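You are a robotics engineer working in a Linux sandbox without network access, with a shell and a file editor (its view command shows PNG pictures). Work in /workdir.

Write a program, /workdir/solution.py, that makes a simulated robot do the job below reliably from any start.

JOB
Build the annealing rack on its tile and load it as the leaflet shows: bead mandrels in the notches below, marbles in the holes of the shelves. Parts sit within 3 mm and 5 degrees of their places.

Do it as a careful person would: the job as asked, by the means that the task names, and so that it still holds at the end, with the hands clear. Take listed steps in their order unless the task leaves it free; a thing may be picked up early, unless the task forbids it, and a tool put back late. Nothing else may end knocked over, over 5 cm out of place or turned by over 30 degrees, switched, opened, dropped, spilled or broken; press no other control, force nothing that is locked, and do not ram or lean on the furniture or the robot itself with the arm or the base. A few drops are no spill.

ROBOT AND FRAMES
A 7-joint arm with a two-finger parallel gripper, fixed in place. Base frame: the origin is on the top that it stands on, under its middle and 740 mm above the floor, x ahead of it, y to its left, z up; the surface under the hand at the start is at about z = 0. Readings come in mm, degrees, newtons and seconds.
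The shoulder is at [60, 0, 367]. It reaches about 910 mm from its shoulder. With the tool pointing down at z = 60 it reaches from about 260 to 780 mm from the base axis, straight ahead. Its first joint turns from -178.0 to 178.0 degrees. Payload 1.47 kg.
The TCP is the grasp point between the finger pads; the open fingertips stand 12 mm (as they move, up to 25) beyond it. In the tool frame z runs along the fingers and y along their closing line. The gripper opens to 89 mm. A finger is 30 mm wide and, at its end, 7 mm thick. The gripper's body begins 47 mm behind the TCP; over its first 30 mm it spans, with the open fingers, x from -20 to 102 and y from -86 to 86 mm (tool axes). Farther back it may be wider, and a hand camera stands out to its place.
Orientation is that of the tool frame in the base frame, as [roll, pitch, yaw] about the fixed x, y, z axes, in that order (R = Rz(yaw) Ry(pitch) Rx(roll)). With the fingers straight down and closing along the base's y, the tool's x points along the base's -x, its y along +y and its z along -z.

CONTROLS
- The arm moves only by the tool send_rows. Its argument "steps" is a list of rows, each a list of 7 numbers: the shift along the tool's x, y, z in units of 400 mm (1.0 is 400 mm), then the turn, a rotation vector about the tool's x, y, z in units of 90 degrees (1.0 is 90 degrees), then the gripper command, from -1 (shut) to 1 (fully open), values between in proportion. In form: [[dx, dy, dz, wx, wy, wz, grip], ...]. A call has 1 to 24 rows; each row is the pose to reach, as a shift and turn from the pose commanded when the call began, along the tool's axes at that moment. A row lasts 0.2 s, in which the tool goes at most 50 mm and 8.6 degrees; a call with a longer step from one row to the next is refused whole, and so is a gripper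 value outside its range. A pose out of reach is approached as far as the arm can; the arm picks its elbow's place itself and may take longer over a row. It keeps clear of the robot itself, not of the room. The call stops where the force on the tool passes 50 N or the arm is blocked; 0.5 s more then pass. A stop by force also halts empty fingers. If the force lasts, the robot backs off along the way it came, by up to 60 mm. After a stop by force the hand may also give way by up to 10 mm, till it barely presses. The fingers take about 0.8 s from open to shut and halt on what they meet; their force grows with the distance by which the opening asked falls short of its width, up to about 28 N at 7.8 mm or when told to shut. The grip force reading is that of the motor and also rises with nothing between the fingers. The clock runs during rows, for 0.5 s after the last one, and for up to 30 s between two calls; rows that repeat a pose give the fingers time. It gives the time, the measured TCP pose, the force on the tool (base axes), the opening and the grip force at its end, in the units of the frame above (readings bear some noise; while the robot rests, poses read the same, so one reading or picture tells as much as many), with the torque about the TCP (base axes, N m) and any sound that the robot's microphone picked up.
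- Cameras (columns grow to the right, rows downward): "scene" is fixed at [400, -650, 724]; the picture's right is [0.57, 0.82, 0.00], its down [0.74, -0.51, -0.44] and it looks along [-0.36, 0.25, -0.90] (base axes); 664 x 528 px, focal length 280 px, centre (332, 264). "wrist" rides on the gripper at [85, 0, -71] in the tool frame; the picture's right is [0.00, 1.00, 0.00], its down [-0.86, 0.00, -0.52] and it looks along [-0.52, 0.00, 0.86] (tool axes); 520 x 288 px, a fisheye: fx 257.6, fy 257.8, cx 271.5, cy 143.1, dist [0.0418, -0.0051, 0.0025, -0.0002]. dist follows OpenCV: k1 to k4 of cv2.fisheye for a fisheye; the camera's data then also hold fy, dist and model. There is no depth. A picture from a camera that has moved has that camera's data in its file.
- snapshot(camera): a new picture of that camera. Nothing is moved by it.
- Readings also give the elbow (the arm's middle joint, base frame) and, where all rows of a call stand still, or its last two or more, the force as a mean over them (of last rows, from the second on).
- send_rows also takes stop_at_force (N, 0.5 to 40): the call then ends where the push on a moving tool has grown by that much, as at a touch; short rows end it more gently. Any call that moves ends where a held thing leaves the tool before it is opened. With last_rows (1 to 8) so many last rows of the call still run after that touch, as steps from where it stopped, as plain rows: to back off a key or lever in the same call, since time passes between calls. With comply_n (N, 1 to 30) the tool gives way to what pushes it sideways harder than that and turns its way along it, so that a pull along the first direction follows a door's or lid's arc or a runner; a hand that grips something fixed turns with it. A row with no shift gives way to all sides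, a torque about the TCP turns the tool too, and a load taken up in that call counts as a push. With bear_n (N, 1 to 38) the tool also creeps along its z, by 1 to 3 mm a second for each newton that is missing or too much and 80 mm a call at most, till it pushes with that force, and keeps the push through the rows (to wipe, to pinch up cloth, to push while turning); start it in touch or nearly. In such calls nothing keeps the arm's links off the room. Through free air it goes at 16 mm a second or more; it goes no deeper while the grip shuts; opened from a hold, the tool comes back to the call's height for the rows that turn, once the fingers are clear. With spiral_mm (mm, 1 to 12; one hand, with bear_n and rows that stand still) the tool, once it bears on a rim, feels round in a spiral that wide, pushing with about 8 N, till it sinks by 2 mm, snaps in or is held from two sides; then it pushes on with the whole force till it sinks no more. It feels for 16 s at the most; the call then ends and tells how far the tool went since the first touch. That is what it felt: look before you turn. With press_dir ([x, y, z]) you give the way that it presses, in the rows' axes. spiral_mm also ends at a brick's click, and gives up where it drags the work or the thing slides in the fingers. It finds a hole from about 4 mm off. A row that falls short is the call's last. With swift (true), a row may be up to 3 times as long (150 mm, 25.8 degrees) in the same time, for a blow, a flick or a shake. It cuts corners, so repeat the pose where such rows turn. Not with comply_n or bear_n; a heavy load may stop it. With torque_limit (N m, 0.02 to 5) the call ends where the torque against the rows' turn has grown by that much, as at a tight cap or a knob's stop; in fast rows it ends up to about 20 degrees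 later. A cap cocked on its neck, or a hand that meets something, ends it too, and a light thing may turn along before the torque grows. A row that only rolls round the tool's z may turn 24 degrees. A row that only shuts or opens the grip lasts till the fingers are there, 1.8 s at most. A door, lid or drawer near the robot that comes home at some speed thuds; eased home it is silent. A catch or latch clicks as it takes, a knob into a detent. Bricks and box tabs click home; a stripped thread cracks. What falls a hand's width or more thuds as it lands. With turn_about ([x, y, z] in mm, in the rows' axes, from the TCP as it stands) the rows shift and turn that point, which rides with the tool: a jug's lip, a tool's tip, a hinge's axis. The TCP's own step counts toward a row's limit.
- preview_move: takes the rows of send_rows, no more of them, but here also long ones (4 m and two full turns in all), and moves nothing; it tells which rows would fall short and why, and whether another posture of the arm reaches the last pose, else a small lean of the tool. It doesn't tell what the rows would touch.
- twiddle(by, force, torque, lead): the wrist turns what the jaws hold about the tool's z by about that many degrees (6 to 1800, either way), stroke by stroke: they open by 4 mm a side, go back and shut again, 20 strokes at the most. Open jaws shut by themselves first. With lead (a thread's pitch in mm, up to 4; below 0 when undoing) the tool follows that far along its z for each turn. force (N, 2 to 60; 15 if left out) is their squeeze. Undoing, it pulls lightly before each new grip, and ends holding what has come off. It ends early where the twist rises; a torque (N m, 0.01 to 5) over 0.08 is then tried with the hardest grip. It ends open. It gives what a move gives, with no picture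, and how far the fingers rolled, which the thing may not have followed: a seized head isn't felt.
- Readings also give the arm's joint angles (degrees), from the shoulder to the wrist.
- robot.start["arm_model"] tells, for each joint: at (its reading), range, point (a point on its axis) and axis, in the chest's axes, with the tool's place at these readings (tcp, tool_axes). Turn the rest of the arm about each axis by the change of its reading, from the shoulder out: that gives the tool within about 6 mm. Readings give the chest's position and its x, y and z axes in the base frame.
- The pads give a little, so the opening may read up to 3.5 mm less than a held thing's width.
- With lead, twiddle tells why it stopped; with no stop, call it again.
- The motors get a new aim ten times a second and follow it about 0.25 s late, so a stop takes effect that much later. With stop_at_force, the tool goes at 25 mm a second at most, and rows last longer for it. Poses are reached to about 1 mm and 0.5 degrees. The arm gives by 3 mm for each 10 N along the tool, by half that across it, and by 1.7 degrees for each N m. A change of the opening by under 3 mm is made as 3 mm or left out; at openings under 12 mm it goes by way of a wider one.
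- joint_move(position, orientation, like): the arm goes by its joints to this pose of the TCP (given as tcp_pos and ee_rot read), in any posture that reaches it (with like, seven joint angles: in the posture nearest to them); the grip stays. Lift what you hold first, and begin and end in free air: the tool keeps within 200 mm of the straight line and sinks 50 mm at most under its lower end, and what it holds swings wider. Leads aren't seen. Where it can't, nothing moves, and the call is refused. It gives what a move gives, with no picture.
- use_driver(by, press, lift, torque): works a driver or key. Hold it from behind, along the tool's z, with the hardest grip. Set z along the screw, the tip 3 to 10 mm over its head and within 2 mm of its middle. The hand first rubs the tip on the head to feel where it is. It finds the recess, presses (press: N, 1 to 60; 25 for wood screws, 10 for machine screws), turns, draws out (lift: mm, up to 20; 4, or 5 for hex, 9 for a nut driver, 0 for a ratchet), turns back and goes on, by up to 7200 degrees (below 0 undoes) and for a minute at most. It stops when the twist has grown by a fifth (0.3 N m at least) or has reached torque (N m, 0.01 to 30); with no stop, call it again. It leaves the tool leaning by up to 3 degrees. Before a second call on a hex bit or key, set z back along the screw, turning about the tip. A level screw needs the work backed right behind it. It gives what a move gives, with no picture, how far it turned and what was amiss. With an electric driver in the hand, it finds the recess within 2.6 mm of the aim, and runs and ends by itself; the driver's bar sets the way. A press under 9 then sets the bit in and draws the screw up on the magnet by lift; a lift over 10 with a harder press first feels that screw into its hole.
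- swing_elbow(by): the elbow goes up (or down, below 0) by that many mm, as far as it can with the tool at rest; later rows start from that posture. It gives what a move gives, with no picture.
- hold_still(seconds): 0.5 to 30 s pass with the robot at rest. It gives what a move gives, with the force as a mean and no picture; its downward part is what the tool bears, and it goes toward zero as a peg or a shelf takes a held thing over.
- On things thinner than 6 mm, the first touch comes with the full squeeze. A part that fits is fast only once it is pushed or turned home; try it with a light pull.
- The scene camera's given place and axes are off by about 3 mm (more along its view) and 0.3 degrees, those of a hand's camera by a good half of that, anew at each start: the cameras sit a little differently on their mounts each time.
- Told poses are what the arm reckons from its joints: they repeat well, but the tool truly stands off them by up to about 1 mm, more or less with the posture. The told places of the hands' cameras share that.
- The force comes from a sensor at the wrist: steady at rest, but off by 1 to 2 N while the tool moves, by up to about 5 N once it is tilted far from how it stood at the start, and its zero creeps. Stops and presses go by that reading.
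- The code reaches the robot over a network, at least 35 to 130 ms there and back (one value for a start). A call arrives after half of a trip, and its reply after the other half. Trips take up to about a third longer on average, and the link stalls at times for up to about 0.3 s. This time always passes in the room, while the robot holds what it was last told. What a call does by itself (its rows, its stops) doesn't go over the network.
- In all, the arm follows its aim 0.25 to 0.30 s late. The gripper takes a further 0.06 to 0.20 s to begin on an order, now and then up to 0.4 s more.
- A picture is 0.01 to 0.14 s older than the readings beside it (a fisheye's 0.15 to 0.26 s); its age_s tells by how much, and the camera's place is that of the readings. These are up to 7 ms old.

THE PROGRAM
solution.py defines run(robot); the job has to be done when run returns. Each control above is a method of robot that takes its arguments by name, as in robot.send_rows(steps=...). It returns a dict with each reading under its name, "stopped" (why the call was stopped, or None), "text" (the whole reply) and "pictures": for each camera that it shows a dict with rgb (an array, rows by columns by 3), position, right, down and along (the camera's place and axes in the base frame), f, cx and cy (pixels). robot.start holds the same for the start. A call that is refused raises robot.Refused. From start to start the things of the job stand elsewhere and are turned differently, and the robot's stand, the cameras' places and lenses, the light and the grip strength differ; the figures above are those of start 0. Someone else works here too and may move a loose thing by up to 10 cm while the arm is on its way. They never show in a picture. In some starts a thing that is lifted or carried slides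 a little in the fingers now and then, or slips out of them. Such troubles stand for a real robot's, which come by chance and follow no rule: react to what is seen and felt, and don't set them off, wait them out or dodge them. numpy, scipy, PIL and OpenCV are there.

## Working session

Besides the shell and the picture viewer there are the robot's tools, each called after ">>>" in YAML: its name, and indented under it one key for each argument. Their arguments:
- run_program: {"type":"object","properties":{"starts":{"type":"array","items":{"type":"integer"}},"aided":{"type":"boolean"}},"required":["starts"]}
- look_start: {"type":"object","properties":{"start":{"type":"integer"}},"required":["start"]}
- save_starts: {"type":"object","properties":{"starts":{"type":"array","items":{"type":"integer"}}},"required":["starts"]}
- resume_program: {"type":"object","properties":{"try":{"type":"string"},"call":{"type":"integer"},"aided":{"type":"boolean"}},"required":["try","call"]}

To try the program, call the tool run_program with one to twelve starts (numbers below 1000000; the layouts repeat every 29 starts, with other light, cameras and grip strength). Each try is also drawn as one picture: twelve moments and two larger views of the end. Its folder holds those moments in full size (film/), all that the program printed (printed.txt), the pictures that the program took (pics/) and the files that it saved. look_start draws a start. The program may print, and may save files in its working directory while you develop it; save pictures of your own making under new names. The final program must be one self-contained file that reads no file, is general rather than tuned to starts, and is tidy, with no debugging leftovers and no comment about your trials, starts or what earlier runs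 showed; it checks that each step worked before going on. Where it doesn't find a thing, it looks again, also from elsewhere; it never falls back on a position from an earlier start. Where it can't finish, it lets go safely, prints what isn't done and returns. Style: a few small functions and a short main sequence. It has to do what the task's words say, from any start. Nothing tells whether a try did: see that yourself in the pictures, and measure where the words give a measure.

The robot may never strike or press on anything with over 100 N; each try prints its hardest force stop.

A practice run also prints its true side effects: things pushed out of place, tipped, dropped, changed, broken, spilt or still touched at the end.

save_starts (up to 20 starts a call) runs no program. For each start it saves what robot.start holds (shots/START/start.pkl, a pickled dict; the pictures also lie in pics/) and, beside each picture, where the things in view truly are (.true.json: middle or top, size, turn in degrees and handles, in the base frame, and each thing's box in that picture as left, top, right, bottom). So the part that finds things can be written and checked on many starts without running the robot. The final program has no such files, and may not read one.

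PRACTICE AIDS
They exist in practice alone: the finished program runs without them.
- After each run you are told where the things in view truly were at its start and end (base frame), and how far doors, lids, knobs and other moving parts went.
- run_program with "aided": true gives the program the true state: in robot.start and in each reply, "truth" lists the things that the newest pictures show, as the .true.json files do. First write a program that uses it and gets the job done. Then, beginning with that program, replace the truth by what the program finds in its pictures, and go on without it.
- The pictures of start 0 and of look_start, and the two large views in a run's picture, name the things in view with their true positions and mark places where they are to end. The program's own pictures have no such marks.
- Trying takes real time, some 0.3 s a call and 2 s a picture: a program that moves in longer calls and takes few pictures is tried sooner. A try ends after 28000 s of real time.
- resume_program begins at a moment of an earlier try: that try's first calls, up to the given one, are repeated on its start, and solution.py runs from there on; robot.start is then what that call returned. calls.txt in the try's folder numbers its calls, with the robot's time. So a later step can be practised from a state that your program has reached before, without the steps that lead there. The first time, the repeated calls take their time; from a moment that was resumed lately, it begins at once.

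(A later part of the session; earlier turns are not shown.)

```bash
cd /workdir && cat src/d_arm.py src/e_bench.py
```

```text
# ---------------------------------------------------------------- the arm

OPEN = 89
FOREARM = 58                  # how far its axis keeps from things
JOINT_EASE = np.array([1, 1, 0.16, 1, 1, 1, 1])
TUCKED = (-15, 0, 85)         # joints 2 to 4 when the hand is high over the table
WRISTS = ((0, 50), (0, -30), (70, 40), (-70, 40))


class Trouble(Exception):
    """A step that did not work."""


class NoWay(Trouble):
    """A pose that the arm cannot get to."""


def reading_pose(reading):
    matrix = pose(reading["tcp_pos"])
    matrix[:3, :3] = Rotation.from_euler("xyz", reading["ee_rot"], degrees=True).as_matrix()
    return matrix


class Kinematics:
    """The arm's joints, from the model that the robot gives (base frame)."""

    def __init__(self, start):
        model = start["arm_model"]
        chest = np.eye(4)
        chest[:3, :3] = np.transpose(start["chest axes"])
        chest[:3, 3] = start["chest position"]
        self.at = np.array(model["at"])
        self.low, self.high = np.transpose(model["range"]) + [[8], [-8]]
        self.low[3], self.high[3] = 27, 172       # the elbow neither stretched nor folded
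        self.points = apply(chest, model["point"])
        self.axes = unit(np.array(model["axis"]) @ chest[:3, :3].T)
        self.tool = reading_pose(start)

    def forward(self, joints):
        """The tool's pose, and a point on and the direction of each axis."""
        chain, points, axes = np.eye(4), [], []
        for point, axis, angle in zip(self.points, self.axes, joints - self.at):
            points.append(apply(chain, point))
            axes.append(chain[:3, :3] @ axis)
            link = turn(axis, angle)
            link[:3, 3] = point - link[:3, :3] @ point
            chain = chain @ link
        return chain @ self.tool, np.array(points), np.array(axes)

    def solve(self, target, joints):
        """The joints nearest to the given ones that reach the target, or None."""
        joints = np.clip(joints, self.low, self.high)
        for _ in range(30):
            tool, points, axes = self.forward(joints)
            miss = np.r_[target[:3, 3] - tool[:3, 3], 4 * turn_of(target @ inv(tool))]
            if np.linalg.norm(miss) < 0.5:
                return joints
            rates = np.vstack([np.cross(axes, tool[:3, 3] - points).T * np.pi / 180, axes.T * 4])
            ease = JOINT_EASE
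            for _ in range(2):
                step = ease * (rates.T @ np.linalg.solve(rates * ease @ rates.T + 0.02 * np.eye(6), miss))
                ease = ease * np.where(step > 0, joints < self.high, joints > self.low)
            joints = np.clip(joints + step * min(1, 20 / np.abs(step).max()), self.low, self.high)
        return None

    def postures(self, target):
        """Elbow-up postures that reach the target, the plainest first."""
        wrist = apply(target, (0, 0, -247)) - self.points[0]
        heading = np.degrees(np.arctan2(wrist[1], wrist[0]))
        side = target[:3, 0] + target[:3, 2] * target[2, 0]
        roll = heading - np.degrees(np.arctan2(side[1], side[0]))
        for twist, bend in WRISTS if np.linalg.norm(wrist) < 735 else ():
            joints = self.solve(target, [heading, 15, 0, 115, twist, bend, (roll - twist + 180) % 360 - 180])
            if joints is not None and abs(joints[2]) < 45 and abs(joints[4] - twist) < 70:
                yield joints


class Arm:
    """The robot, moved and read in the kit's frame."""

    def __init__(self, robot):
        self.robot, self.reading = robot, robot.start
        self.kinematics = Kinematics(robot.start)
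        self.aim, self.opening = reading_pose(robot.start), OPEN
        self.kit, self.mount, self.white = pose(), pose(), np.zeros(3)

    @property
    def hand(self):
        return inv(self.kit) @ reading_pose(self.reading)

    @property
    def gap(self):
        return self.reading["finger_gap"]

    @property
    def force(self):
        return self.reading["force"] @ self.kit[:3, :3]

    def row(self, shift=0 * X, twist=0 * X):
        return [*map(float, shift / 400), *map(float, twist / 90), 2 * float(self.opening) / OPEN - 1]

    def jaws(self, opening):
        self.opening = min(opening, OPEN)
        self.reading = self.robot.send_rows(steps=[self.row()])

    def move(self, target, step=35, **options):
        """Goes straight to the target; tells whether nothing stopped it."""
        change = inv(self.aim) @ self.kit @ target
        shift, twist = change[:3, 3], turn_of(change)
        count = int(np.clip(np.ceil(max(np.linalg.norm(shift) / step, np.linalg.norm(twist) / 6)), 1, 24))
        rows = [self.row(shift * k / count, twist * k / count) for k in range(1, count + 1)]
        self.reading = self.robot.send_rows(steps=rows, **options)
        share = 1.0
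        if self.reading["stopped"]:
            share = np.clip(apply(inv(self.aim), self.reading["tcp_pos"]) @ shift / (shift @ shift + 1e-6), 0, 1)
        self.aim = self.aim @ pose(shift * share, twist * share)
        if "the measured one" in self.reading["text"]:
            self.aim = reading_pose(self.reading)
        return not self.reading["stopped"]

    def follow(self, joints, hands, world):
        """The joints after straight moves through these poses, or None if the arm would swing or touch."""
        for first, last in zip(hands, hands[1:]):
            change = inv(first) @ last
            for share in np.linspace(0, 1, 1 + int(np.ceil(np.linalg.norm(change[:3, 3]) / 45)))[1:]:
                before = joints
                joints = self.kinematics.solve(self.kit @ first @ pose(change[:3, 3] * share, turn_of(change) * share), joints)
                if joints is None or np.abs(joints - before).max() > 25 or not self.has_room(joints, world):
                    return None
        return joints

    def posture(self, hands, world):
        """The joints at the last of these poses, if one posture leads through all, else None."""
        for joints in self.kinematics.postures(self.kit @ hands[0]):
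            if self.has_room(joints, world) and (joints := self.follow(joints, hands, world)) is not None:
                return joints
        return None

    def has_room(self, joints, world):
        """Whether the forearm keeps off the world and the wall."""
        points = apply(inv(self.kit), self.kinematics.forward(joints)[1])
        return (world + WALL).distance(np.linspace(points[3], points[5], 8), 99).min() > FOREARM

    def hands_between(self, first, last):
        postures = np.linspace(first, last, 6 + int(np.abs(last - first).max() / 4))
        return postures, inv(self.kit) @ np.array([self.kinematics.forward(joints)[0] for joints in postures])

    def clear_way(self, first, last, load, world):
        """Whether hand, load and forearm keep well off the world from one posture to another."""
        postures, hands = self.hands_between(first, last)
        points = spread(hands, sum(hand_body(self.gap), load).skin(16))
        return (points[..., 2].min() > 95 and (world + WALL).distance(points).min() > 22
                and all(self.has_room(joints, world) for joints in postures))

    def route(self, target, onward, load, world, tucked):
        """A pose over the hand, one over the target, and postures that lead clear from one to the other."""
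        for lift in (0, 20, 40, 65, 90, 120, 160, 220):
            level = min(self.hand[2, 3], target[2, 3]) + lift
            start, end = (raised(hand, max(0, level - hand[2, 3])) for hand in (self.hand, target))
            way = [self.follow(np.array(self.reading["joint angles"]), [self.hand, start], world),
                   self.posture([*onward, target, end], world)]
            if way[0] is None or way[1] is None:
                continue
            if tucked:
                way[1:1] = [np.r_[joints[0], TUCKED, joints[4:]] for joints in way]
            if all(self.clear_way(*leg, load, world) for leg in zip(way, way[1:])):
                return start, end, way
        raise NoWay("there is no clear way")

    def swing(self, first, last):
        """Goes by the joints from one posture to another, in pieces if that is a wide arc."""
        postures, hands = self.hands_between(first, last)
        places = hands[:, :3, 3]
        strays = np.linalg.norm(places - np.linspace(places[0], places[-1], len(places)), axis=1)
        if strays.max() > 150 or places[:, 2].min() < places[[0, -1], 2].min() - 35:
            self.swing(first, (first + last) / 2)
            self.swing((first + last) / 2, last)
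            return
        aim = self.kit @ hands[-1]
        angles = Rotation.from_matrix(aim[:3, :3]).as_euler("xyz", degrees=True)
        try:
            self.reading = self.robot.joint_move(
                position=aim[:3, 3].tolist(), orientation=angles.tolist(), like=last.tolist())
        except self.robot.Refused as refusal:
            raise NoWay(str(refusal)) from refusal
        self.aim = reading_pose(self.reading) if self.reading["stopped"] else aim
        if self.reading["stopped"]:
            raise Trouble("stopped on the way")

    def travel(self, target, world, load=Body(), onward=(), tucked=False):
        """Goes up, across and down to the target, in a posture that leads on to the `onward` poses."""
        try:
            start, end, way = self.route(target, onward, load, world, tucked)
            if start[2, 3] > self.hand[2, 3] + 1 and not self.move(start):
                raise Trouble("stopped on the way up")
            for leg in zip(way, way[1:]):
                self.swing(*leg)
            if end[2, 3] > target[2, 3] + 1 and not self.move(target, 15, stop_at_force=8):
                raise Trouble("stopped on the way down")
        except NoWay:
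            if tucked:
                raise
            self.travel(target, world, load, onward, tucked=True)

    def shoot(self, camera="wrist"):
        """A picture at rest, with the hand's pose in the base frame and its opening."""
        self.reading = self.robot.hold_still(seconds=0.5)
        picture = self.robot.snapshot(camera=camera)["pictures"][camera]
        return picture, reading_pose(self.reading), self.gap

    def view(self, shot, shade=0):
        picture, hand, gap = shot
        camera = inv(self.kit) @ camera_pose(picture) @ self.mount
        return View(picture, camera, sum(hand_body(gap), Body()).at(inv(self.kit) @ hand), self.white + shade)


# ---------------------------------------------------------------- what is where

SURE = 0.55                   # the score at which a thing needs no further search
LIKELY = 0.38                 # the least score of a thing that a search finds
SEEN = 0.3                    # the same for a look at a place where it is expected
SHADE = (-0.35, 0.03, -0.03)  # under the hand things look darker and warmer
AROUND = np.array([0 * X, 2.5 * X, -2.5 * X, 2.5 * Y, -2.5 * Y])
TOURS = (                     # the camera's place and heading for each picture
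    [((x, -160, 300), -90) for x in (190, 0, -190)] + [((x, 80, 300), 90) for x in (-190, 0, 190)],
    [((x, y, 290), 0) for x, y in ((330, -170), (330, 20), (60, 30), (60, -170))]
    + [((x, y, 290), 180) for x, y in ((-60, -170), (-60, 30), (-330, 20), (-330, -170))])


@dataclass(eq=False)
class Part:
    kind: Kind
    pose: np.ndarray          # None while it is lost
    staged: bool = False      # whether the robot has set it down before
    doubted: bool = False     # whether it has to be searched for afresh

    @property
    def body(self):
        return Body() if self.pose is None else self.kind.body.at(self.pose)

    @property
    def placed(self):
        return any(self.sits_at(goal) for goal in self.kind.goals)

    @property
    def loose(self):
        return self.pose is not None and not self.placed

    def sits_at(self, place):
        if self.pose is None or (np.abs(inv(place) @ self.pose)[:3, 3] > self.kind.leeway).any():
            return False
        return self.turned_as(place, 4.5)

    def turned_as(self, frame, tolerance):
        turns = inv(tidied(self.kind, self.pose)) @ frame @ self.kind.symmetries
        return np.trace(turns[:, :3, :3], axis1=1, axis2=2).max() > 1 + 2 * np.cos(np.radians(tolerance))


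def tidied(kind, frame):
    """The same pose, with a round thing's meaningless roll set to a plain value."""
    axis = frame[:3, 2] * np.sign(frame[2, 2] + 1e-9)
    if kind is MARBLE:
        return pose(frame[:3, 3])
    if kind.symmetries is not ROUND:
        return frame
    heading = np.degrees(np.arctan2(axis[1], axis[0])) if axis[2] < 0.97 else 0
    return swung(pose(frame[:3, 3], Z * heading), Z, axis)


def settled(kind, frame, ground):
    """The pose, levelled and set on what bears it, if it is nearly so and there is room for that."""
    rise = frame[2, :3]
    axis = np.abs(rise).argmax()
    level = swung(frame, frame[:3, axis], Z * np.sign(rise[axis]))
    if abs(rise[axis]) < np.cos(np.radians(8)):
        return frame
    for place in kind.homes + kind.goals:
        if Part(kind, frame).sits_at(place):
            return raised(level, place[2, 3] - level[2, 3])
    skin = apply(level, kind.body.skin(4))
    gap = ground.distance(skin[skin[:, 2] < skin[:, 2].min() + 1]).min()
    return raised(level, -gap) if abs(gap) < 6 and ground.distance(skin - gap * Z).min() > -2 else frame


def colour_seen(kind, frame, views, others):
    """The share of the thing's visible core that has its colour."""
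    core = apply(frame, kind.core)
    colours = np.concatenate([view.colour_map(kind)[view.index(view.project(core))][view.sees(core, Body(), others)]
                              for view in views])
    return colours.sum() / (len(colours) + 0.5)


def locate(kind, guess, views, others, slack=(4, 4, 4, 8, 8, 8), shifts=(0 * X,)):
    """The thing's pose near the guess, tried with each shift, and a score of how surely it is there."""
    about = pose(guess[:3, 3])
    fits = [fit(kind.outline, kind.body, pose(shift) @ guess, views, others, slack, about) for shift in shifts]
    scored = [(frame, share * colour_seen(kind, frame, views, others)) for frame, share in fits]
    return max(scored, key=lambda found: found[1] - 0.004 * np.linalg.norm((found[0] - guess)[:3, 3]))


def oddness(kind, frame, others):
    """How far the pose is from one in which a thing can lie: sunk into the ground, afloat or on its teeth."""
    skin = apply(frame, kind.body.skin(6))
    upturned = kind is REST and frame[2, 1] < -0.7
    return max(0, -(TABLE + MAT).distance(skin).min(), others.distance(skin).min()) + 20 * upturned


def overlaps(kind, frame, body):
    return body.distance(apply(frame, np.vstack([0 * X, kind.core, kind.body.skin(8)]))).min() < -4


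class Bench:
    """What the robot knows of the things on the table."""

    def __init__(self, arm):
        self.arm = arm
        self.parts = [Part(kind, home) for kind in PARTS for home in kind.homes]
        self.walls = union(LEAFLET.body.at(pose((x, 150, 6), X * 60)) for x in (-200, 200))
        self.failed = []          # poses of the hand in which a grip went wrong

    def world(self, *without):
        return FIXTURES + self.walls + union(part.body for part in self.parts if part not in without)

    def tour(self, stations):
        """Takes a picture from each station that the arm can get to."""
        shots = []
        for place, heading in stations:
            hand = hand_pose(place, heading, 25) @ pose((-85, 0, 71))
            if self.arm.posture([hand, raised(hand, max(0, 250 - hand[2, 3]))], self.world()) is not None:
                with contextlib.suppress(NoWay):
                    self.arm.travel(hand, self.world())
                    shots.append(self.arm.shoot())
        return shots

    def views(self, shots, shade=0):
        views = [self.arm.view(shot, shade) for shot in shots]
        for view in views:
            view.mask(self.walls)
        return views

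    def look_at(self, part, guess, slack):
        """The part's pose near the guess, from one picture in the shade of the hand, or None."""
        others = self.world(part)
        frame, score = locate(part.kind, guess, self.views([self.arm.shoot()], SHADE), others, slack, AROUND)
        return settled(part.kind, frame, others) if score > SEEN else None

    def get_bearings(self):
        """Finds the kit, the camera's true seat, the leaflet and then the parts."""
        arm, prior = self.arm, self.walls
        arm.move(raised(arm.hand, max(0, 400 - arm.hand[2, 3])))
        shots = [arm.shoot("scene"), arm.shoot()]
        for stations in TOURS:
            arm.kit = arm.kit @ kit_in([arm.view(shot) for shot in shots])
            self.walls = prior + ROBOT_STAND.at(inv(arm.kit))
            shots = shots[2:] + self.tour(stations)
            if self.calibrate(shots):
                break
        else:
            raise Trouble("the kit was not found")
        leaflet, share = leaflet_in([arm.view(shot) for shot in shots])
        self.walls = (LEAFLET.body.at(leaflet) if share > 0.5 else prior) + ROBOT_STAND.at(inv(arm.kit))
        self.take_stock(self.views(shots))

    def calibrate(self, shots):
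        """Sets the kit's pose, the camera's seat and the tile's colour; tells whether the kit fits."""
        arm = self.arm
        arm.kit = arm.kit @ kit_in([arm.view(shot) for shot in shots])
        views = [arm.view(shot) for shot in shots]
        told, parts = views[0].camera, union(part.body for part in self.parts)
        frame, share = fit(KIT_OUTLINE, FIXTURES, pose(), views, parts, (5, 5, 0.05, 0.02, 0.02, 1, 2, 2, 4, 0.3, 0.3, 0.3),
                           reaches=(9, 7, 6, 4, 2.5, 1.5, 1.5))
        if share < 0.55:
            return False
        arm.kit, arm.mount = arm.kit @ frame, inv(told) @ views[0].camera
        tile = apply(frame, grid(np.linspace(-70, 70, 8), (-20, 0, 20), [TILE_TOP]))
        samples = np.vstack([np.dstack([view.smooth, view.tones])[view.index(view.project(tile))]
                             [view.sees(tile, Body(), Body())] for view in views])
        arm.white = np.median(samples[samples[:, 0] <= max(np.percentile(samples[:, 0], 25), 240), 3:], 0)
        return True

    def survey(self):
        """Looks the table over, closely at doubted parts, and from other sides if a part is not found."""
        shots = self.tour([((*part.pose[:2, 3], 250), heading)
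                           for part in self.parts if part.doubted for heading in (-150, -30, 90)])
        for stations in TOURS:
            shots += self.tour(stations)
            self.take_stock(self.views(shots))
            if all(part.pose is not None for part in self.parts):
                break

    def built_in(self, part):
        """Whether the part is in its place under a shelf, which hides it and keeps it there."""
        shelves = union(other.body for other in self.parts if other.kind is SHELF and other.placed)
        return part.placed and part.pose[2, 3] < 70 and shelves.distance(part.pose[:3, 3] + 40 * Z) < 30

    def take_stock(self, views):
        """Checks each part where it was last seen, and searches for those that are not surely there."""
        hints = {kind: kind.homes + kind.goals for kind in PARTS}
        for part in self.parts:
            if part.pose is not None and not self.built_in(part):
                hints[part.kind].append(part.pose)
                frame, score = locate(part.kind, part.pose, views, self.world(part))
                sure = not part.doubted and score > (SEEN if part.placed else SURE)
                part.pose = settled(part.kind, tidied(part.kind, frame), self.world(part)) if sure else None
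            part.doubted = False
        for kind in PARTS:
            lost = [part for part in self.parts if part.kind is kind and part.pose is None]
            for frame in self.search(kind, views, hints[kind]) if lost else []:
                if lost and not overlaps(kind, frame, union(part.body for part in self.parts)):
                    lost.pop().pose = frame

    def search(self, kind, views, hints):
        """All poses in which a thing of this kind shows, the surest first."""
        others = self.world()
        ground = FIXTURES + union(part.body for part in self.parts if part.placed)
        guesses = [tidied(kind, climb(kind, rough, views)[0]) for rough in candidates(kind, views, ground, self.walls)]
        if kind is REST:
            guesses += [guess @ turn(X, 180) for guess in guesses]
        found = []
        for guess in guesses + hints:
            fitted, score = locate(kind, guess, views, others)
            frame = settled(kind, tidied(kind, fitted), others)
            score -= 0.03 * oddness(kind, fitted, others)
            if score > LIKELY and FIXTURES.distance(frame[:3, 3]) > 3:
                found.append((score, frame))
        return [frame for _, frame in sorted(found, key=lambda pair: -pair[0])]
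```

```bash
cd /workdir && cat src/f_plan.py
```

```text
# ---------------------------------------------------------------- planning

HOVER = 55                    # from here the hand looks at a part before taking it
STROKE = 28                   # how far a part is pushed when there is no room to grip it
FINGERTIPS = box((-15, 15), (-9, 9), (0, 25)).skin(5)
SNUG = 6                      # the least by which the jaws open wider than a part


@dataclass(eq=False)
class Move:
    """How a part gets from one pose to another."""
    part: Part
    grip: Grip
    source: np.ndarray
    target: np.ndarray
    cost: float
    held: np.ndarray = None   # the part's pose in the hand, once it is lifted


def backed(hand, distance):
    """The hand drawn back as nearly upward as it can go between its fingers."""
    across = hand[:3, 1]
    return pose(unit(Z - across * across[2]) * distance) @ hand


def clearances(hand, gap, others):
    """How far the fingers, and the rest of the hand, keep from other things on their way in."""
    hands = np.array([backed(hand, distance) for distance in (0, 12, 30)])
    return [others.distance(spread(hands, points), far).min() for points, far in zip(hand_skin(gap), (10, 20))]


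def hover_over(hand, others):
    """The nearest pose over the hand's in which the jaws have room to be open."""
    hovers = [backed(hand, HOVER + more) for more in (0, 20, 45, 75)]
    return next((hover for hover in hovers if min(clearances(hover, OPEN, others)) > 8), hovers[-1])


def crowding(hand, width, others):
    """The cost of gripping this near to other things."""
    fingers, rest = clearances(hand, min(width + SNUG, OPEN), others)
    fingers = min(fingers, others.distance(apply(hand, hand_skin(width)[0]), 10).min())
    if fingers < 0.6 or rest < 4:
        return np.inf
    return 7 / (fingers + 0.5) - 0.6 + 30 / rest - 1.5


def opening_for(hand, width, others):
    """The widest fair opening for which the fingers have room."""
    narrow = clearances(hand, min(width + SNUG, OPEN), others)[0]
    for margin in (18, 14, 10):
        fingers, rest = clearances(hand, min(width + margin, OPEN), others)
        if fingers > min(narrow - 0.7, margin / 3) and rest > 4:
            return width + margin
    return width + SNUG


def awkwardness(arm, hands):
    """The cost of leaning the hand, of tipping its jaws and of winding the wrist."""
    lean = np.degrees(np.arccos(np.clip(-hands[:, 2, 2], -1, 1)))
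    outward = unit((hands[:, :3, 3] - inv(arm.kit)[:3, 3]) * (1, 1, 0))
    winding = 1 - (unit(hands[:, :3, 0] * (1, 1, 0)) * outward).sum(1)
    return np.where(lean > 66, np.inf, (lean / 18) ** 2 + 8 * hands[:, 2, 1] ** 2 + 0.3 * winding ** 2)


def strain(joints):
    """The cost of twisting the upper arm and the forearm, and of folding the elbow."""
    return (joints[2] / 25) ** 2 + (joints[4] / 60) ** 2 + (max(joints[3] - 150, 0) / 10) ** 2


def best_stance(bench, frames, grip, others, limit):
    """Of these poses of a part, the one that the hand holds most easily, and its cost if under the limit."""
    hands, best = frames @ grip.hand, None
    costs = awkwardness(bench.arm, hands)
    for failed in bench.failed:
        costs += 4 * (np.abs((hands - failed) * (40, 40, 40, 1)).max((1, 2)) < 8)
    for i in np.argsort(costs):
        if costs[i] > limit - 0.2:
            break
        cost = costs[i] + crowding(hands[i], grip.width, others)
        joints = bench.arm.posture([backed(hands[i], d) for d in (0, 60, 130)], others) if cost < limit else None
        if joints is not None and (cost := cost + strain(joints)) < limit:
            best, limit = frames[i], cost
    return best, limit


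def in_the_way(kind, frame, body):
    """Whether the body lies over a part in this pose."""
    return body.distance(spread(np.array([raised(frame, h) for h in (8, 20, 40)]), kind.body.skin(6))).min() < -0.5


def plan(bench, part, targets, steepest, ignored=None):
    """The easiest move of the part to one of the targets, or None."""
    kind, others = part.kind, bench.world(part, ignored)
    loose = union(other.body for other in bench.parts if other not in (part, ignored) and not other.placed)
    targets = [target for target in targets if not in_the_way(kind, target, loose)]
    if not targets or in_the_way(kind, part.pose, union(other.body for other in bench.parts if other not in (part, ignored))):
        return None
    sources = part.pose @ np.array(kind.symmetries)
    targets = np.array([target @ symmetry for target in targets for symmetry in kind.symmetries])
    best, limit = None, 40
    for grip in sorted(kind.grips, key=lambda grip: grip.cost):
        usable = targets[(targets @ grip.hand)[:, 2, 2] < -np.cos(np.radians(steepest))]
        least = grip.cost + awkwardness(bench.arm, usable @ grip.hand).min(initial=np.inf)
        source, taking = best_stance(bench, sources, grip, others, limit - least) if least < limit else (None, 0)
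        if source is not None:
            target, putting = best_stance(bench, usable, grip, others, limit - grip.cost - taking)
            if target is not None:
                limit = grip.cost + taking + putting
                best = Move(part, grip, source, target, limit)
    return best


def free_places(bench, part, stands):
    """Poses at a few roomy places on the mat or beside it, well within reach, for setting the part down."""
    skin, base = part.kind.body.skin(8), inv(bench.arm.kit)[:3, 3]
    floors = [apply(stand, skin)[:, 2].min() for stand in stands]
    frames = np.array([
        pose((x, y, MAT_TOP * (abs(x) < 310) - floor), Z * np.degrees(np.arctan2(y - base[1], x - base[0]))) @ stand
        for x, y in grid(np.arange(-440, 441, 20), np.arange(-170, 71, 20)) for stand, floor in zip(stands, floors)])
    points = spread(frames, skin)
    others = TILE + HOLDERS + bench.walls + union(other.body for other in bench.parts)
    rim = np.abs(box((-310, 310), (-220, 100), (-99, 999)).distance(points, 99)).min(1)
    room = np.minimum(others.distance(points).min(1), rim * 0.7)
    ease = 1 - np.abs(np.linalg.norm(frames[:, :3, 3] - base, axis=1) - 450) / 400
    places = distinct(frames, np.where(room > 10, room * ease, 0), 5, 60)
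    return [frame for frame in frames[room > 10] if any((frame[:2, 3] == place[:2, 3]).all() for place in places)]


def set_aside(bench, part, ignored=None):
    """A move that sets the part down on a free place, as handily turned as can be."""
    moves = []
    for stands in part.kind.stands:
        if move := plan(bench, part, free_places(bench, part, stands), 66, ignored):
            if move.cost < 20 or part.staged:
                return move
            moves.append(move)
    return min(moves, key=lambda move: move.cost, default=None)


def behind(part, way, side, heading, lean):
    """The pose of the shut hand just behind the part, for a push along `way`."""
    floor = apply(part.pose, part.kind.body.skin(12))[:, 2].min()
    spot = (part.pose[:3, 3] + np.cross(Z, way) * side) * (1, 1, 0) + Z * (floor + 5)
    hand = grip(pose(spot, Z * heading), 0, lean, corner_depth(lean, 0)).hand
    backs = np.arange(130)
    tips = apply(hand, FINGERTIPS) - way * backs[:, None, None]
    return pose(-way * backs[part.body.distance(tips).min(1) < 3].max(initial=0)) @ hand


def push_paths(part, way):
    """Paths on which the shut hand comes down behind the part, pushes it along `way` and leaves it again."""
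    for side, heading, lean in itertools.product((0, 22, -22, 33, -33), range(0, 360, 15), (0, 20, -20, 40, -40)):
        start = behind(part, way, side, heading, lean)
        end = pose(way * (STROKE + 3)) @ behind(part, way, side, heading, lean / 2)
        before, after = start @ pose(-Z * 70), end @ pose(-Z * 70)
        yield np.array([raised(before, 70), before, start, end, after, raised(after, 70)])


def push_cost(bench, path, others):
    hands = np.concatenate([np.linspace(first, last, 3) for first, last in zip(path, path[1:])])
    fingers, rest = (others.distance(spread(hands, points), 20).min() for points in hand_skin(0))
    joints = bench.arm.posture(path, others) if fingers > 2 and rest > 5 else None
    return np.inf if joints is None else 10 / fingers + 30 / rest + strain(joints)


def plan_push(bench, part):
    """The path of a push after which the part can be gripped, or None."""
    kind, others, ways = part.kind, bench.world(part), []
    for way in np.array(spins(Z, 30))[:, :3, 0]:
        target = pose(way * STROKE) @ part.pose
        if others.distance(apply(target, kind.body.skin(6))).min() > -8:
            costs = [grip.cost + best_stance(bench, target @ kind.symmetries, grip, others, 25)[1] for grip in kind.grips]
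            ways += [(min(costs), way)] if min(costs) < 25 else []
    for _, way in sorted(ways, key=lambda pair: pair[0]):
        paths = [(push_cost(bench, path, others), path) for path in push_paths(part, way)]
        cost, path = min(paths, key=lambda pair: pair[0], default=(np.inf, None))
        if cost < 20:
            return path
    return None


def next_move(bench, kind, goal):
    """The move that fills the goal, else one that makes this possible, or None."""
    loose = [part for part in bench.parts if part.loose]
    spares = [part for part in loose if part.kind is kind]
    if not spares:
        raise Trouble(f"no {kind.name} is in sight")
    moves = [move for part in spares if (move := plan(bench, part, [goal], 32))]
    if moves:
        return min(moves, key=lambda move: move.cost)
    for part in spares:
        nearness = {other: min(other.body.distance([part.pose[:3, 3], goal[:3, 3]], 150)) for other in loose}
        for other in sorted(loose, key=nearness.get)[:5]:
            if other is not part and plan(bench, part, [goal], 32, other) and (move := set_aside(bench, other)):
                return move
        if move := set_aside(bench, part):
            return move
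    for part, other in itertools.product(spares, loose):
        if other is not part and other.body.distance(part.pose[:3, 3], 150) < 110:
            if set_aside(bench, part, other) and (move := set_aside(bench, other)):
                return move
    return None
```

```bash
cd /workdir && cat src/g_job.py src/z_dev.py; cat mk.sh lg.sh ck.py ed.py
```

```text
# ---------------------------------------------------------------- the job

SLIDES = np.arange(0, 16, 1.5)
MOST_MOVES, MOST_SETBACKS = 70, 16


def take(bench, move):
    """Looks at the part from close by, grips it and lifts it."""
    arm, part, grip = bench.arm, move.part, move.grip
    others, hand = bench.world(part), move.source @ grip.hand
    arm.travel(hover_over(hand, others), bench.world(), onward=[hand])
    frame = bench.look_at(part, move.source, (4, 4, 1, 3, 3, 6))
    if frame is None:
        raise Trouble(f"the {part.kind.name} is not where it was")
    move.source = part.pose = frame
    hand = move.source @ grip.hand
    arm.jaws(opening_for(hand, grip.width, others))
    if arm.move(backed(hand, 40), 10, stop_at_force=6):
        arm.move(hand, 3, stop_at_force=5)
    offset = (inv(arm.hand) @ hand)[:3, 3]
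    if np.linalg.norm(offset) > 2.5:
        raise Trouble(f"the fingers met something at the {part.kind.name}")
    arm.jaws(0)
    check_hold(arm, move)
    move.held = pose(offset * (1, 0, 1)) @ inv(grip.hand)
    lifted = arm.move(raised(hand, 25), 8, stop_at_force=14)
    check_hold(arm, move)
    if not lifted:
        raise Trouble(f"the {part.kind.name} is caught on something")


def check_hold(arm, move):
    if not -5 < arm.gap - move.grip.width < 3:
        raise Trouble(f"the {move.part.kind.name} is not well in the fingers")


def in_hand(kind, hand, held, views, others):
    """The pose of a held part, which may have slid down, and the share of its outline that shows there."""
    fits = [fit(kind.outline, kind.body, raised(hand @ held, -slide), views, others,
                (0.2, 0.2, 0.7, 0.5, 1.5, 0.5), hand @ pose(Z * 15), (4, 2.5, 1.5)) for slide in SLIDES]
    return max(fits, key=lambda found: found[1] - 0.008 * np.linalg.norm((found[0] - hand @ held)[:3, 3]))


def sight(bench, move):
    """Measures the part in the hand and the tile in one picture; gives the hand's pose for the target."""
    arm, kind = bench.arm, move.part.kind
    views = bench.views([arm.shoot()])
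    check_hold(arm, move)
    frame, _ = in_hand(kind, arm.hand, move.held, views, bench.world(move.part))
    move.held = inv(arm.hand) @ frame
    parts = union(part.body for part in bench.parts if part is not move.part) + kind.body.at(frame)
    tile, share = fit(TILE_OUTLINE, TILE, pose(), views, parts, (1, 1, 0.7, 0.05, 0.05, 0.3), reaches=(4, 2.5, 1.5))
    on_rack = TILE.distance(move.target[:3, 3], 99) < 80 and share > 0.6
    return (tile if on_rack else pose()) @ move.target @ inv(move.held)


def lower(arm, hand, start):
    """Lowers the hand till its load bears, giving way to pushes from the side; tells how high it stayed."""
    arm.move(raised(hand, start), 4, stop_at_force=4)
    weight = arm.force
    arm.move(raised(hand, -SLIDES[-1] - 4), 1.5, stop_at_force=3)
    for _ in range(20):
        push, height = arm.force - weight, arm.hand[2, 3] - hand[2, 3]
        if push[2] > (4 if height < 2 else 9) or height < -SLIDES[-1] - 3 or arm.gap < 3:
            break
        arm.move(pose((*np.clip(push[:2] * 0.4, -0.8, 0.8), -1.2)) @ inv(arm.kit) @ arm.aim)
    return arm.hand[2, 3] - hand[2, 3]


def put(bench, move):
    """Carries the part over its target, lines it up by sight, lowers it home and lets go."""
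    arm, part, kind = bench.arm, move.part, move.part.kind
    others, above, hand = bench.world(part), kind.sink + 18, move.target @ inv(move.held)
    arm.travel(raised(hand, above), others, kind.body.at(move.held), [hand])
    for aside in AROUND * 0.7:
        hand = pose(aside) @ sight(bench, move)
        height = lower(arm, hand, kind.sink + 5)
        check_hold(arm, move)
        if height < 3.5:
            break
        arm.move(raised(hand, above), 8)
    else:
        raise Trouble(f"the {kind.name} does not go in")
    part.pose, part.staged = move.target, True
    let_go(bench, move)
    frame = bench.look_at(part, move.target, (3, 3, 1, 3, 3, 3))
    if frame is None:
        raise Trouble(f"the {kind.name} did not stay where it was put")
    part.pose = frame


def let_go(bench, move):
    """Opens as far as there is room, draws back and opens fully."""
    arm, hand, others = bench.arm, inv(bench.arm.kit) @ bench.arm.aim, bench.world(move.part)
    if arm.opening == 0:
        arm.jaws(opening_for(hand, max(arm.gap, move.grip.width), others))
    move.held = None
    arm.move(hover_over(hand, others), 10, stop_at_force=15)
    arm.jaws(OPEN)


def nudge(bench, kind):
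    """Pushes a part that no grip can get at a little way, with the shut fingers, and looks where it went."""
    arm, spares = bench.arm, [part for part in bench.parts if part.kind is kind and part.loose]
    for part in spares:
        part.doubted = True
        if (path := plan_push(bench, part)) is not None:
            arm.travel(path[0], bench.world(), onward=path[:0:-1])
            arm.jaws(0)
            if arm.move(path[1], 8, stop_at_force=4) and arm.move(path[2], 3, stop_at_force=4):
                arm.move(path[3], 1.5, stop_at_force=4)
            back = arm.hand @ pose(-Z * 70)
            for hand in (back, raised(back, 70)):
                arm.move(hand, 10, stop_at_force=15)
            arm.jaws(OPEN)
            bench.survey()
            return
    raise Trouble(f"no {kind.name} can be taken")


def take_back(bench, move):
    """Sets a part that is still in the fingers down where it came from, or else where it is."""
    arm, kind, hand = bench.arm, move.part.kind, move.source @ inv(move.held)
    if np.linalg.norm((arm.hand - hand)[:2, 3]) > 10:
        arm.move(raised(arm.hand, 25), 8, stop_at_force=15)
        try:
            arm.travel(raised(hand, 35), bench.world(move.part), kind.body.at(move.held), [hand])
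        except Trouble:
            hand = raised(arm.hand, -apply(arm.hand @ move.held, kind.body.skin(8))[:, 2].min())
    lower(arm, hand, 25)


def carry_out(bench, move):
    """Makes the move; if it goes wrong, the hand ends empty and clear."""
    try:
        take(bench, move)
        put(bench, move)
    except Trouble:
        move.part.doubted = True
        bench.failed += [frame @ move.grip.hand for frame in (move.source, move.target)]
        if move.held is not None and bench.arm.gap > 3:
            take_back(bench, move)
        let_go(bench, move)
        raise


def open_goals(bench):
    """The places in the rack that are still empty, in the leaflet's order."""
    return [(kind, goal) for kind in PARTS for goal in kind.goals
            if not any(part.kind is kind and part.sits_at(goal) for part in bench.parts)]


def advance(bench):
    """Makes the next move toward filling the first empty place."""
    kind, goal = open_goals(bench)[0]
    if move := next_move(bench, kind, goal):
        carry_out(bench, move)
    else:
        nudge(bench, kind)


def build(bench):
    """Fills the rack; looks it all over after each setback, before the shelves go on and at the end."""
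    setbacks, stale = 0, False
    for _ in range(MOST_MOVES):
        try:
            if stale or len(open_goals(bench)) in (0, len(SHELF.goals + MARBLE.goals)):
                bench.survey()
            if not open_goals(bench) or setbacks >= MOST_SETBACKS:
                return
            advance(bench)
            stale = False
        except Trouble as trouble:
            print("Setback:", trouble)
            setbacks, stale = setbacks + 1, True


def run(robot):
    bench = Bench(Arm(robot))
    try:
        bench.get_bearings()
    except Trouble as trouble:
        print("Nothing is built:", trouble)
        return
    build(bench)
    missing = [kind.name for kind, _ in open_goals(bench)]
    print("Not in place: " + ", ".join(missing) if missing else "The rack is built and loaded.")


# ---- dev hooks
import pickle, time as _time
_LOG = open("log.txt", "w"); _SHOTS = []; _T0 = _time.process_time()
def L(*a): print(*a, file=_LOG, flush=True)
def _f(v, n=1): return "(" + ",".join(f"{x:.{n}f}" for x in v) + ")"
def _p(T): return _f(T[:3, 3]) + _f(turn_of(T))
def _h(T): return _f(T[:3, 3]) + "hd%.0f ln%.0f" % (np.degrees(np.arctan2(T[1, 0], T[0, 0])), np.degrees(np.arcsin(T[2, 0])))
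def _wrap(owner, name, after):
    old = owner[name] if isinstance(owner, dict) else getattr(owner, name)
    def new(*a, **k):
        try: r = old(*a, **k)
        except Trouble as e:
            L("  !!", name, e); raise
        after(r, *a, **k); return r
    if isinstance(owner, dict): owner[name] = new
    else: setattr(owner, name, new)
def _mv(r, arm, target, *a, **k):
    E = arm.hand[:3, 3] - target[:3, 3]
    L("    t%.0f move" % arm.reading["t"], _h(target), "err", _f(E), _f(turn_of(arm.hand @ inv(target))), "F", _f(inv(arm.kit)[:3, :3] @ arm.reading["force"]), "gap", arm.gap, (arm.reading["stopped"] or "").replace("stopped in row ", "STOP").replace(": the force on the tool changed by as much as was asked; the commanded pose now lies on the row's line, as far along as the tool got", ""), {x: y for x, y in k.items() if x != "stop_at_force"} or "")
_wrap(Arm, "move", _mv)
_wrap(Arm, "travel", lambda r, arm, t, *a, **k: L("    t%.0f travel" % arm.reading["t"], _h(t), "via z%.0f" % (inv(arm.kit) @ arm.aim)[2, 3], np.round(arm.reading["joint angles"]).astype(int).tolist()))
_wrap(Arm, "jaws", lambda r, arm, o: L("    jaws %.0f" % o, arm.gap, arm.reading["finger_force"], "F", _f(inv(arm.kit)[:3, :3] @ arm.reading["force"])))
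def _sh(r, arm, *a):
    _SHOTS.append(dict(shot=r, kit=arm.kit, mount=arm.mount, white=arm.white, fits=[], t=arm.reading["t"])); L("    shot", len(_SHOTS) - 1)
_wrap(Arm, "shoot", _sh)
def _loc(r, kind, guess, views, *a, **k):
    if len(views) == 1:
        L("    locate", kind.name, _f(r[0][:3, 3]), "d", _f((r[0] - guess)[:3, 3]), _f(turn_of(r[0] @ inv(guess))), "score %.2f" % r[1], "shot", len(_SHOTS) - 1); _SHOTS[-1]["fits"].append((kind.name, r[0], guess))
_wrap(globals(), "locate", _loc)
def _inh(r, kind, hand, held, views, others):
    guess = hand @ held
    L("    locate-held", kind.name, _f(r[0][:3, 3]), "d", _f((r[0] - guess)[:3, 3]), _f(turn_of(r[0] @ inv(guess))), "score %.2f" % r[1], "shot", len(_SHOTS) - 1)
    _SHOTS[-1]["fits"].append((kind.name, r[0], guess)); _SHOTS[-1]["held"] = (kind.name, hand, held, others.solids)
_wrap(globals(), "in_hand", _inh)
def _fit(r, outline, own, guess, views, *a, **k):
    if outline is TILE_OUTLINE or outline is KIT_OUTLINE:
        L("    tile", _p(r[0]), "%.2f" % r[1]); _SHOTS[-1]["fits"].append(("tile", r[0], guess))
_wrap(globals(), "fit", _fit)
def _nm(m, *a): L("MOVE none") if m is None else L("MOVE", m.part.kind.name, _f(m.source[:3, 3], 0), "->", _f(m.target[:3, 3], 0), "w", m.grip.width, "cost %.1f" % m.cost, _h(m.source @ m.grip.hand), _h(m.target @ m.grip.hand), "cpu %.0f" % (_time.process_time() - _T0))
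_wrap(globals(), "next_move", _nm)
_wrap(Bench, "take_stock", lambda r, b, v, *a: L("STOCK", *[p.kind.name[:2] + ("?" if p.pose is None else "*" if p.placed else _f(p.pose[:3, 3], 0) + ("t%.0f" % angle_between(p.pose[:3, 2], Z) if p.kind in (REST, POST) else "")) for p in b.parts]))
_wrap(globals(), "lower", lambda r, arm, *a: L("    lowered %.1f" % r, "F", _f(arm.force)))
def _pt(r, bench, move):
    T = getattr(bench.arm.robot, "truth", None)
    if T:
        c = [apply(inv(bench.arm.kit), t["centre"]) for t in T]; i = np.argmin([np.linalg.norm(x - move.target[:3, 3]) for x in c])
        L("    truth", move.part.kind.name, _f(c[i] - move.target[:3, 3]), "seen", _f((move.part.pose - move.target)[:3, 3]), "tilt", T[i]["tilt"])
_wrap(globals(), "put", _pt)
for _n in ("take", "next_move", "nudge"): _wrap(globals(), _n, lambda *a, **k: None)

class _Count:
    def __init__(self, robot, n=0): self._r, self.n, self.start, self.Refused = robot, n, robot.start, robot.Refused
    def __getattr__(self, name):
        def call(**k):
            self.n += 1; r = getattr(self._r, name)(**k); self.last = r
            if name == 'snapshot': self.truth = r.get('truth')
            if "spiral_mm" in k or "bear_n" in k or "comply_n" in k: L("      text:", r["text"][:400].replace("\n", " | "))
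            return r
        return call
def _save(bench):
    arm = bench.arm
    state = dict(arm={k: v for k, v in vars(arm).items() if k not in ("robot", "reading", "kinematics")}, kin=vars(arm.kinematics),
                 bench={k: v for k, v in vars(bench).items() if k not in ("arm", "parts", "walls")}, walls=bench.walls.solids,
                 parts=[{k: v for k, v in vars(p).items() if k != "kind"} for p in bench.parts], n=arm.robot.n,
                 reading={k: v for k, v in arm.reading.items() if k != "pictures"})
    pickle.dump(state, open("ck_%d.pkl" % arm.robot.n, "wb")); L("CK", arm.robot.n)
def _load(robot, path):
    state = pickle.load(open(path, "rb"))
    arm = Arm.__new__(Arm); vars(arm).update(state["arm"]); arm.robot, arm.reading = robot, state["reading"]; robot.n = state["n"]
    arm.kinematics = Kinematics.__new__(Kinematics); vars(arm.kinematics).update(state["kin"])
    bench = Bench(arm); vars(bench).update(state["bench"]); bench.walls = Body(state["walls"])
    for p, q in zip(bench.parts, state["parts"]): vars(p).update(q)
    return bench
_next = next_move
def next_move(bench, *a):
    _save(bench); return _next(bench, *a)
def _truth(arm, *names):
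    r = arm.robot.snapshot(camera="scene")
    for t in r.get("truth", []):
        if any(n in t["name"] for n in names): L("      truth", t["name"], _f(apply(inv(arm.kit), t["centre"])), t["yaw"], t["tilt"])
_run = run
def run(robot):
    robot = _Count(robot)
    try:
        if robot.start["t"] > 0.5:
            bench = _load(robot, open("/workdir/resume.txt").read().strip())
            (globals().get("experiment") or build)(bench)
        elif "experiment" in globals():
            bench = Bench(Arm(robot)); bench.get_bearings(); experiment(bench)
        else:
            _run(robot)
    finally:
        if robot.start.get("truth"):
            T = robot.snapshot(camera="scene")["truth"]; K = inv(_SHOTS[-1]["kit"]); G = np.array([g[:3, 3] for k in PARTS for g in k.goals])
            E = [(t["name"].split()[-1][:4], min(apply(K, t["centre"]) - G, key=np.linalg.norm)) for t in T]
            E = [(n, e) for n, e in E if n != "tile"]; M = np.median([e for n, e in E], 0); E = [(n, e - M) for n, e in E]
            L("END truth", *[n + _f(e) for n, e in E if np.linalg.norm(e) > 1.3][:8], "| n", len(E), "mean", _f(M))
        L("END cpu %.0f" % (_time.process_time() - _T0)); pickle.dump(_SHOTS, open("shots.pkl", "wb"))
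#!/bin/bash
# mk.sh [final | exp_file]
cd /workdir; cat src/[a-g]_*.py > solution.py
[ "$1" = final ] || cat src/z_dev.py $1 >> solution.py; python -m py_compile solution.py; wc -l solution.py
#!/bin/bash
# lg.sh run : short log
grep -E "^(MOVE|STOCK|END|  !!|    (locate|lowered))" /workdir/runs/*$1*/log.txt | cut -c1-${2:-200}
src=open('t_why.py').read(); exec(src[:src.index("if __name__=='__main__':\n  for s in map")])
import glob
def from_ck(run,n=None):
    d=glob.glob(f'runs/*{run}*')[-1]
    if n is None: n=max(int(f.split('_')[-1][:-4]) for f in glob.glob(d+'/ck_*.pkl'))
    state=pickle.load(open(f'{d}/ck_{n}.pkl','rb')); r=R()
    arm=Arm.__new__(Arm); vars(arm).update(state['arm']); arm.robot,arm.reading=r,state['reading']
    arm.kinematics=Kinematics.__new__(Kinematics); vars(arm.kinematics).update(state['kin'])
    r.k=Kinematics.__new__(Kinematics); vars(r.k).update(state['kin']); r.k.low=r.k.low-7; r.k.high=r.k.high+7
    r.g=89; r.n=0; r.out(arm.aim,np.array(arm.reading['joint angles']))
    b=Bench(arm); vars(b).update(state['bench']); b.walls=Body(state['walls'])
    for p,q in zip(b.parts,state['parts']): vars(p).update(q)
    return b
def sub(p,*pairs):
    s=open(p).read()
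    for a,b in pairs:
        assert s.count(a)==1,(p,a,s.count(a))
        s=s.replace(a,b)
    open(p,'w').write(s)
def between(p,a,b,new):
    s=open(p).read(); i=s.index(a); j=s.index(b,i) if b else len(s)
    open(p,'w').write(s[:i]+new+s[j:])
```

```bash
cd /workdir && ls runs | tail -15; d=runs/020_start55; ls $d | head -50; grep -n "MOVE shelf" $d/log.txt; awk '/MOVE shelf/{f=1} f' $d/log.txt | cut -c1-230 | head -70
```

```text
019_start47
019_start50
019_start51
020_start32
020_start34
020_start36
020_start38
020_start40
020_start41
020_start42
020_start52
020_start53
020_start54
020_start55
020_start56
calls.txt
ck_100.pkl
ck_124.pkl
ck_148.pkl
ck_172.pkl
ck_200.pkl
ck_222.pkl
ck_23.pkl
ck_244.pkl
ck_290.pkl
ck_358.pkl
ck_400.pkl
ck_442.pkl
ck_484.pkl
ck_52.pkl
ck_526.pkl
ck_568.pkl
ck_610.pkl
ck_652.pkl
ck_694.pkl
ck_736.pkl
ck_76.pkl
ck_778.pkl
ck_820.pkl
ck_862.pkl
ck_904.pkl
ck_946.pkl
film
film.png
log.txt
pics
printed.txt
shots.pkl
solution.py
331:MOVE shelf (278,-40,32) -> (0,40,88) w 50 cost 1.9 (277.8,-39.9,41.9)hd-90 ln-0 (-0.0,40.0,97.9)hd180 ln0 cpu 43
MOVE shelf (278,-40,32) -> (0,40,88) w 50 cost 1.9 (277.8,-39.9,41.9)hd-90 ln-0 (-0.0,40.0,97.9)hd180 ln0 cpu 43
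    t465 move (277.8,-39.9,96.9)hd-90 ln-0 err (-1.0,0.1,-0.1) (-0.1,0.2,0.0) F (-0.2,-0.1,-0.2) gap 88.8  
    t465 travel (277.8,-39.9,96.9)hd-90 ln-0 via z97 [14, 4, 8, 162, -2, 14, -21]
    shot 44
    locate shelf (277.4,-40.3,32.8) d (-0.3,-0.3,0.8) (-0.3,0.1,-0.0) score 0.86 shot 44
    jaws 68 67.7 0.2 F (-0.3,-0.1,-0.3)
    t469 move (277.4,-40.3,81.9)hd-90 ln-0 err (-0.4,-0.8,-0.2) (-0.1,0.1,0.2) F (0.1,-0.0,-0.3) gap 67.7  
    t473 move (277.4,-40.3,41.9)hd-90 ln-0 err (0.4,0.2,-0.3) (-0.1,0.1,0.1) F (-0.2,0.1,-0.2) gap 67.7  
    jaws 0 49.6 25.1 F (-0.3,-0.0,-0.2)
    t476 move (277.4,-40.3,66.9)hd-90 ln-0 err (-0.1,0.3,0.2) (-0.1,0.1,0.1) F (0.4,-0.1,-1.9) gap 49.6  
    t478 move (277.3,-39.9,157.1)hd-90 ln0 err (0.6,1.2,-0.5) (0.1,0.0,0.0) F (-0.3,0.1,-2.6) gap 49.6  
  !! travel stopped on the way
  !! put stopped on the way
    t481 move (41.0,10.8,186.4)hd-166 ln-0 err (4.6,-4.9,0.1) (-0.0,0.0,1.2) F (0.0,-0.1,-0.3) gap 0.0  
    t487 move (277.4,-40.1,76.6)hd-90 ln-0 err (-0.5,-0.6,-0.4) (-0.2,-0.0,-0.1) F (-0.2,-0.1,-0.2) gap 0.0  
    t487 travel (277.4,-40.1,76.6)hd-90 ln-0 via z77 [20, 9, 2, 161, -1, 9, -22]
    t488 move (277.4,-40.1,66.6)hd-90 ln-0 err (-0.4,-0.4,-0.1) (-0.3,-0.0,-0.1) F (0.0,-0.3,-0.1) gap 0.0  
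    t492 move (277.4,-40.1,22.6)hd-90 ln-0 err (-1.0,0.1,15.9) (-0.2,-0.0,-0.1) F (-0.5,-0.1,0.3) gap 0.0 STOP17 
    lowered -3.1 F (-0.5,-0.1,0.3)
    jaws 68 68.5 0.2 F (-0.1,0.2,-0.1)
    t496 move (277.4,-40.1,93.5)hd-90 ln-0 err (-1.2,-0.1,-0.4) (-0.0,-0.0,-0.1) F (0.0,-0.0,-0.4) gap 68.5  
    jaws 89 88.8 0.1 F (-0.0,0.1,-0.3)
    t499 move (276.4,-40.2,113.0)hd-90 ln0 err (-0.7,-0.1,-0.5) (-0.0,0.0,0.0) F (-0.2,-0.1,-0.3) gap 88.8  
    t502 travel (236.7,-16.7,149.7)hd-30 ln25 via z150 [0, -4, 2, 156, 39, 41, -136]
    shot 45
    t510 travel (277.4,-87.3,149.7)hd90 ln25 via z150 [39, 14, -11, 131, -5, 60, 166]
    shot 46
    t517 travel (190.0,-113.0,199.7)hd-90 ln25 via z200 [20, -6, -4, 153, 49, 16, -75]
    shot 47
    t521 travel (-0.0,-113.0,199.7)hd-90 ln25 via z200 [-11, 15, 4, 125, 39, 30, -85]
    shot 48
    t524 travel (-190.0,-113.0,199.7)hd-90 ln25 via z200 [-21, 43, 3, 81, 28, 48, -82]
    shot 49
    t531 travel (-190.0,33.0,199.7)hd90 ln25 via z200 [-16, 48, -1, 68, -21, 77, 125]
    shot 50
    t534 travel (0.0,33.0,199.7)hd90 ln25 via z200 [-8, 17, 0, 117, -22, 63, 140]
    shot 51
    t536 travel (190.0,33.0,199.7)hd90 ln25 via z200 [2, -5, 8, 144, -15, 62, 155]
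    shot 52
STOCK re* re* ma* ma? ma? ma? po* po* po(62,142,11)t90 po* sh(-278,-40,32) sh(70,10,60) ma(-166,-104,37) ma(-167,-165,37) ma(166,-105,37) ma(166,-165,37)
    t574 travel (283.0,-170.0,189.7)hd0 ln25 via z190 [15, 13, 5, 126, 26, 55, -133]
    shot 53
    t577 travel (283.0,20.0,189.7)hd0 ln25 via z190 [3, -16, 0, 158, 23, 57, -147]
    shot 54
    t580 travel (13.0,30.0,189.7)hd0 ln25 via z190 [-22, 22, 1, 110, 10, 71, -161]
    shot 55
    t582 travel (13.0,-170.0,189.7)hd0 ln25 via z190 [-6, 42, 2, 78, 15, 79, -144]
    shot 56
    t589 travel (-13.0,-170.0,189.7)hd180 ln25 via z190 [9, 24, -6, 115, -36, 29, 79]
    shot 57
    t591 travel (-13.0,30.0,189.7)hd180 ln25 via z190 [-14, 4, -5, 144, -50, 13, 74]
    shot 58
    t594 travel (-283.0,20.0,189.7)hd180 ln25 via z190 [-23, 43, -3, 87, -14, 27, 31]
    shot 59
    t598 travel (-283.0,-170.0,189.7)hd180 ln25 via z190 [-9, 67, -5, 43, -13, 50, 42]
    shot 60
STOCK re* re* ma* ma? ma? ma? po* po* po(62,142,11)t90 po* sh(-278,-40,32) sh(70,10,60) ma(-166,-104,37) ma(-166,-165,37) ma(166,-105,37) ma(166,-165,37)
CK 358
  !! next_move no mandrel is in sight
  !! next_move no mandrel is in sight
    t609 travel (190.0,-113.0,199.7)hd-90 ln25 via z200 [13, -6, 3, 153, 51, 16, -77]
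    shot 61
    t612 travel (-0.0,-113.0,199.7)hd-90 ln25 via z200 [-11, 15, 4, 125, 40, 30, -86]
    shot 62
    t615 travel (-190.0,-113.0,199.7)hd-90 ln25 via z200 [-22, 43, 4, 80, 27, 48, -81]
    shot 63
    t622 travel (-190.0,33.0,199.7)hd90 ln25 via z200 [-16, 48, -2, 68, -21, 77, 125]
    shot 64
    t625 travel (0.0,33.0,199.7)hd90 ln25 via z200 [-8, 17, 0, 117, -22, 63, 140]
    shot 65
```

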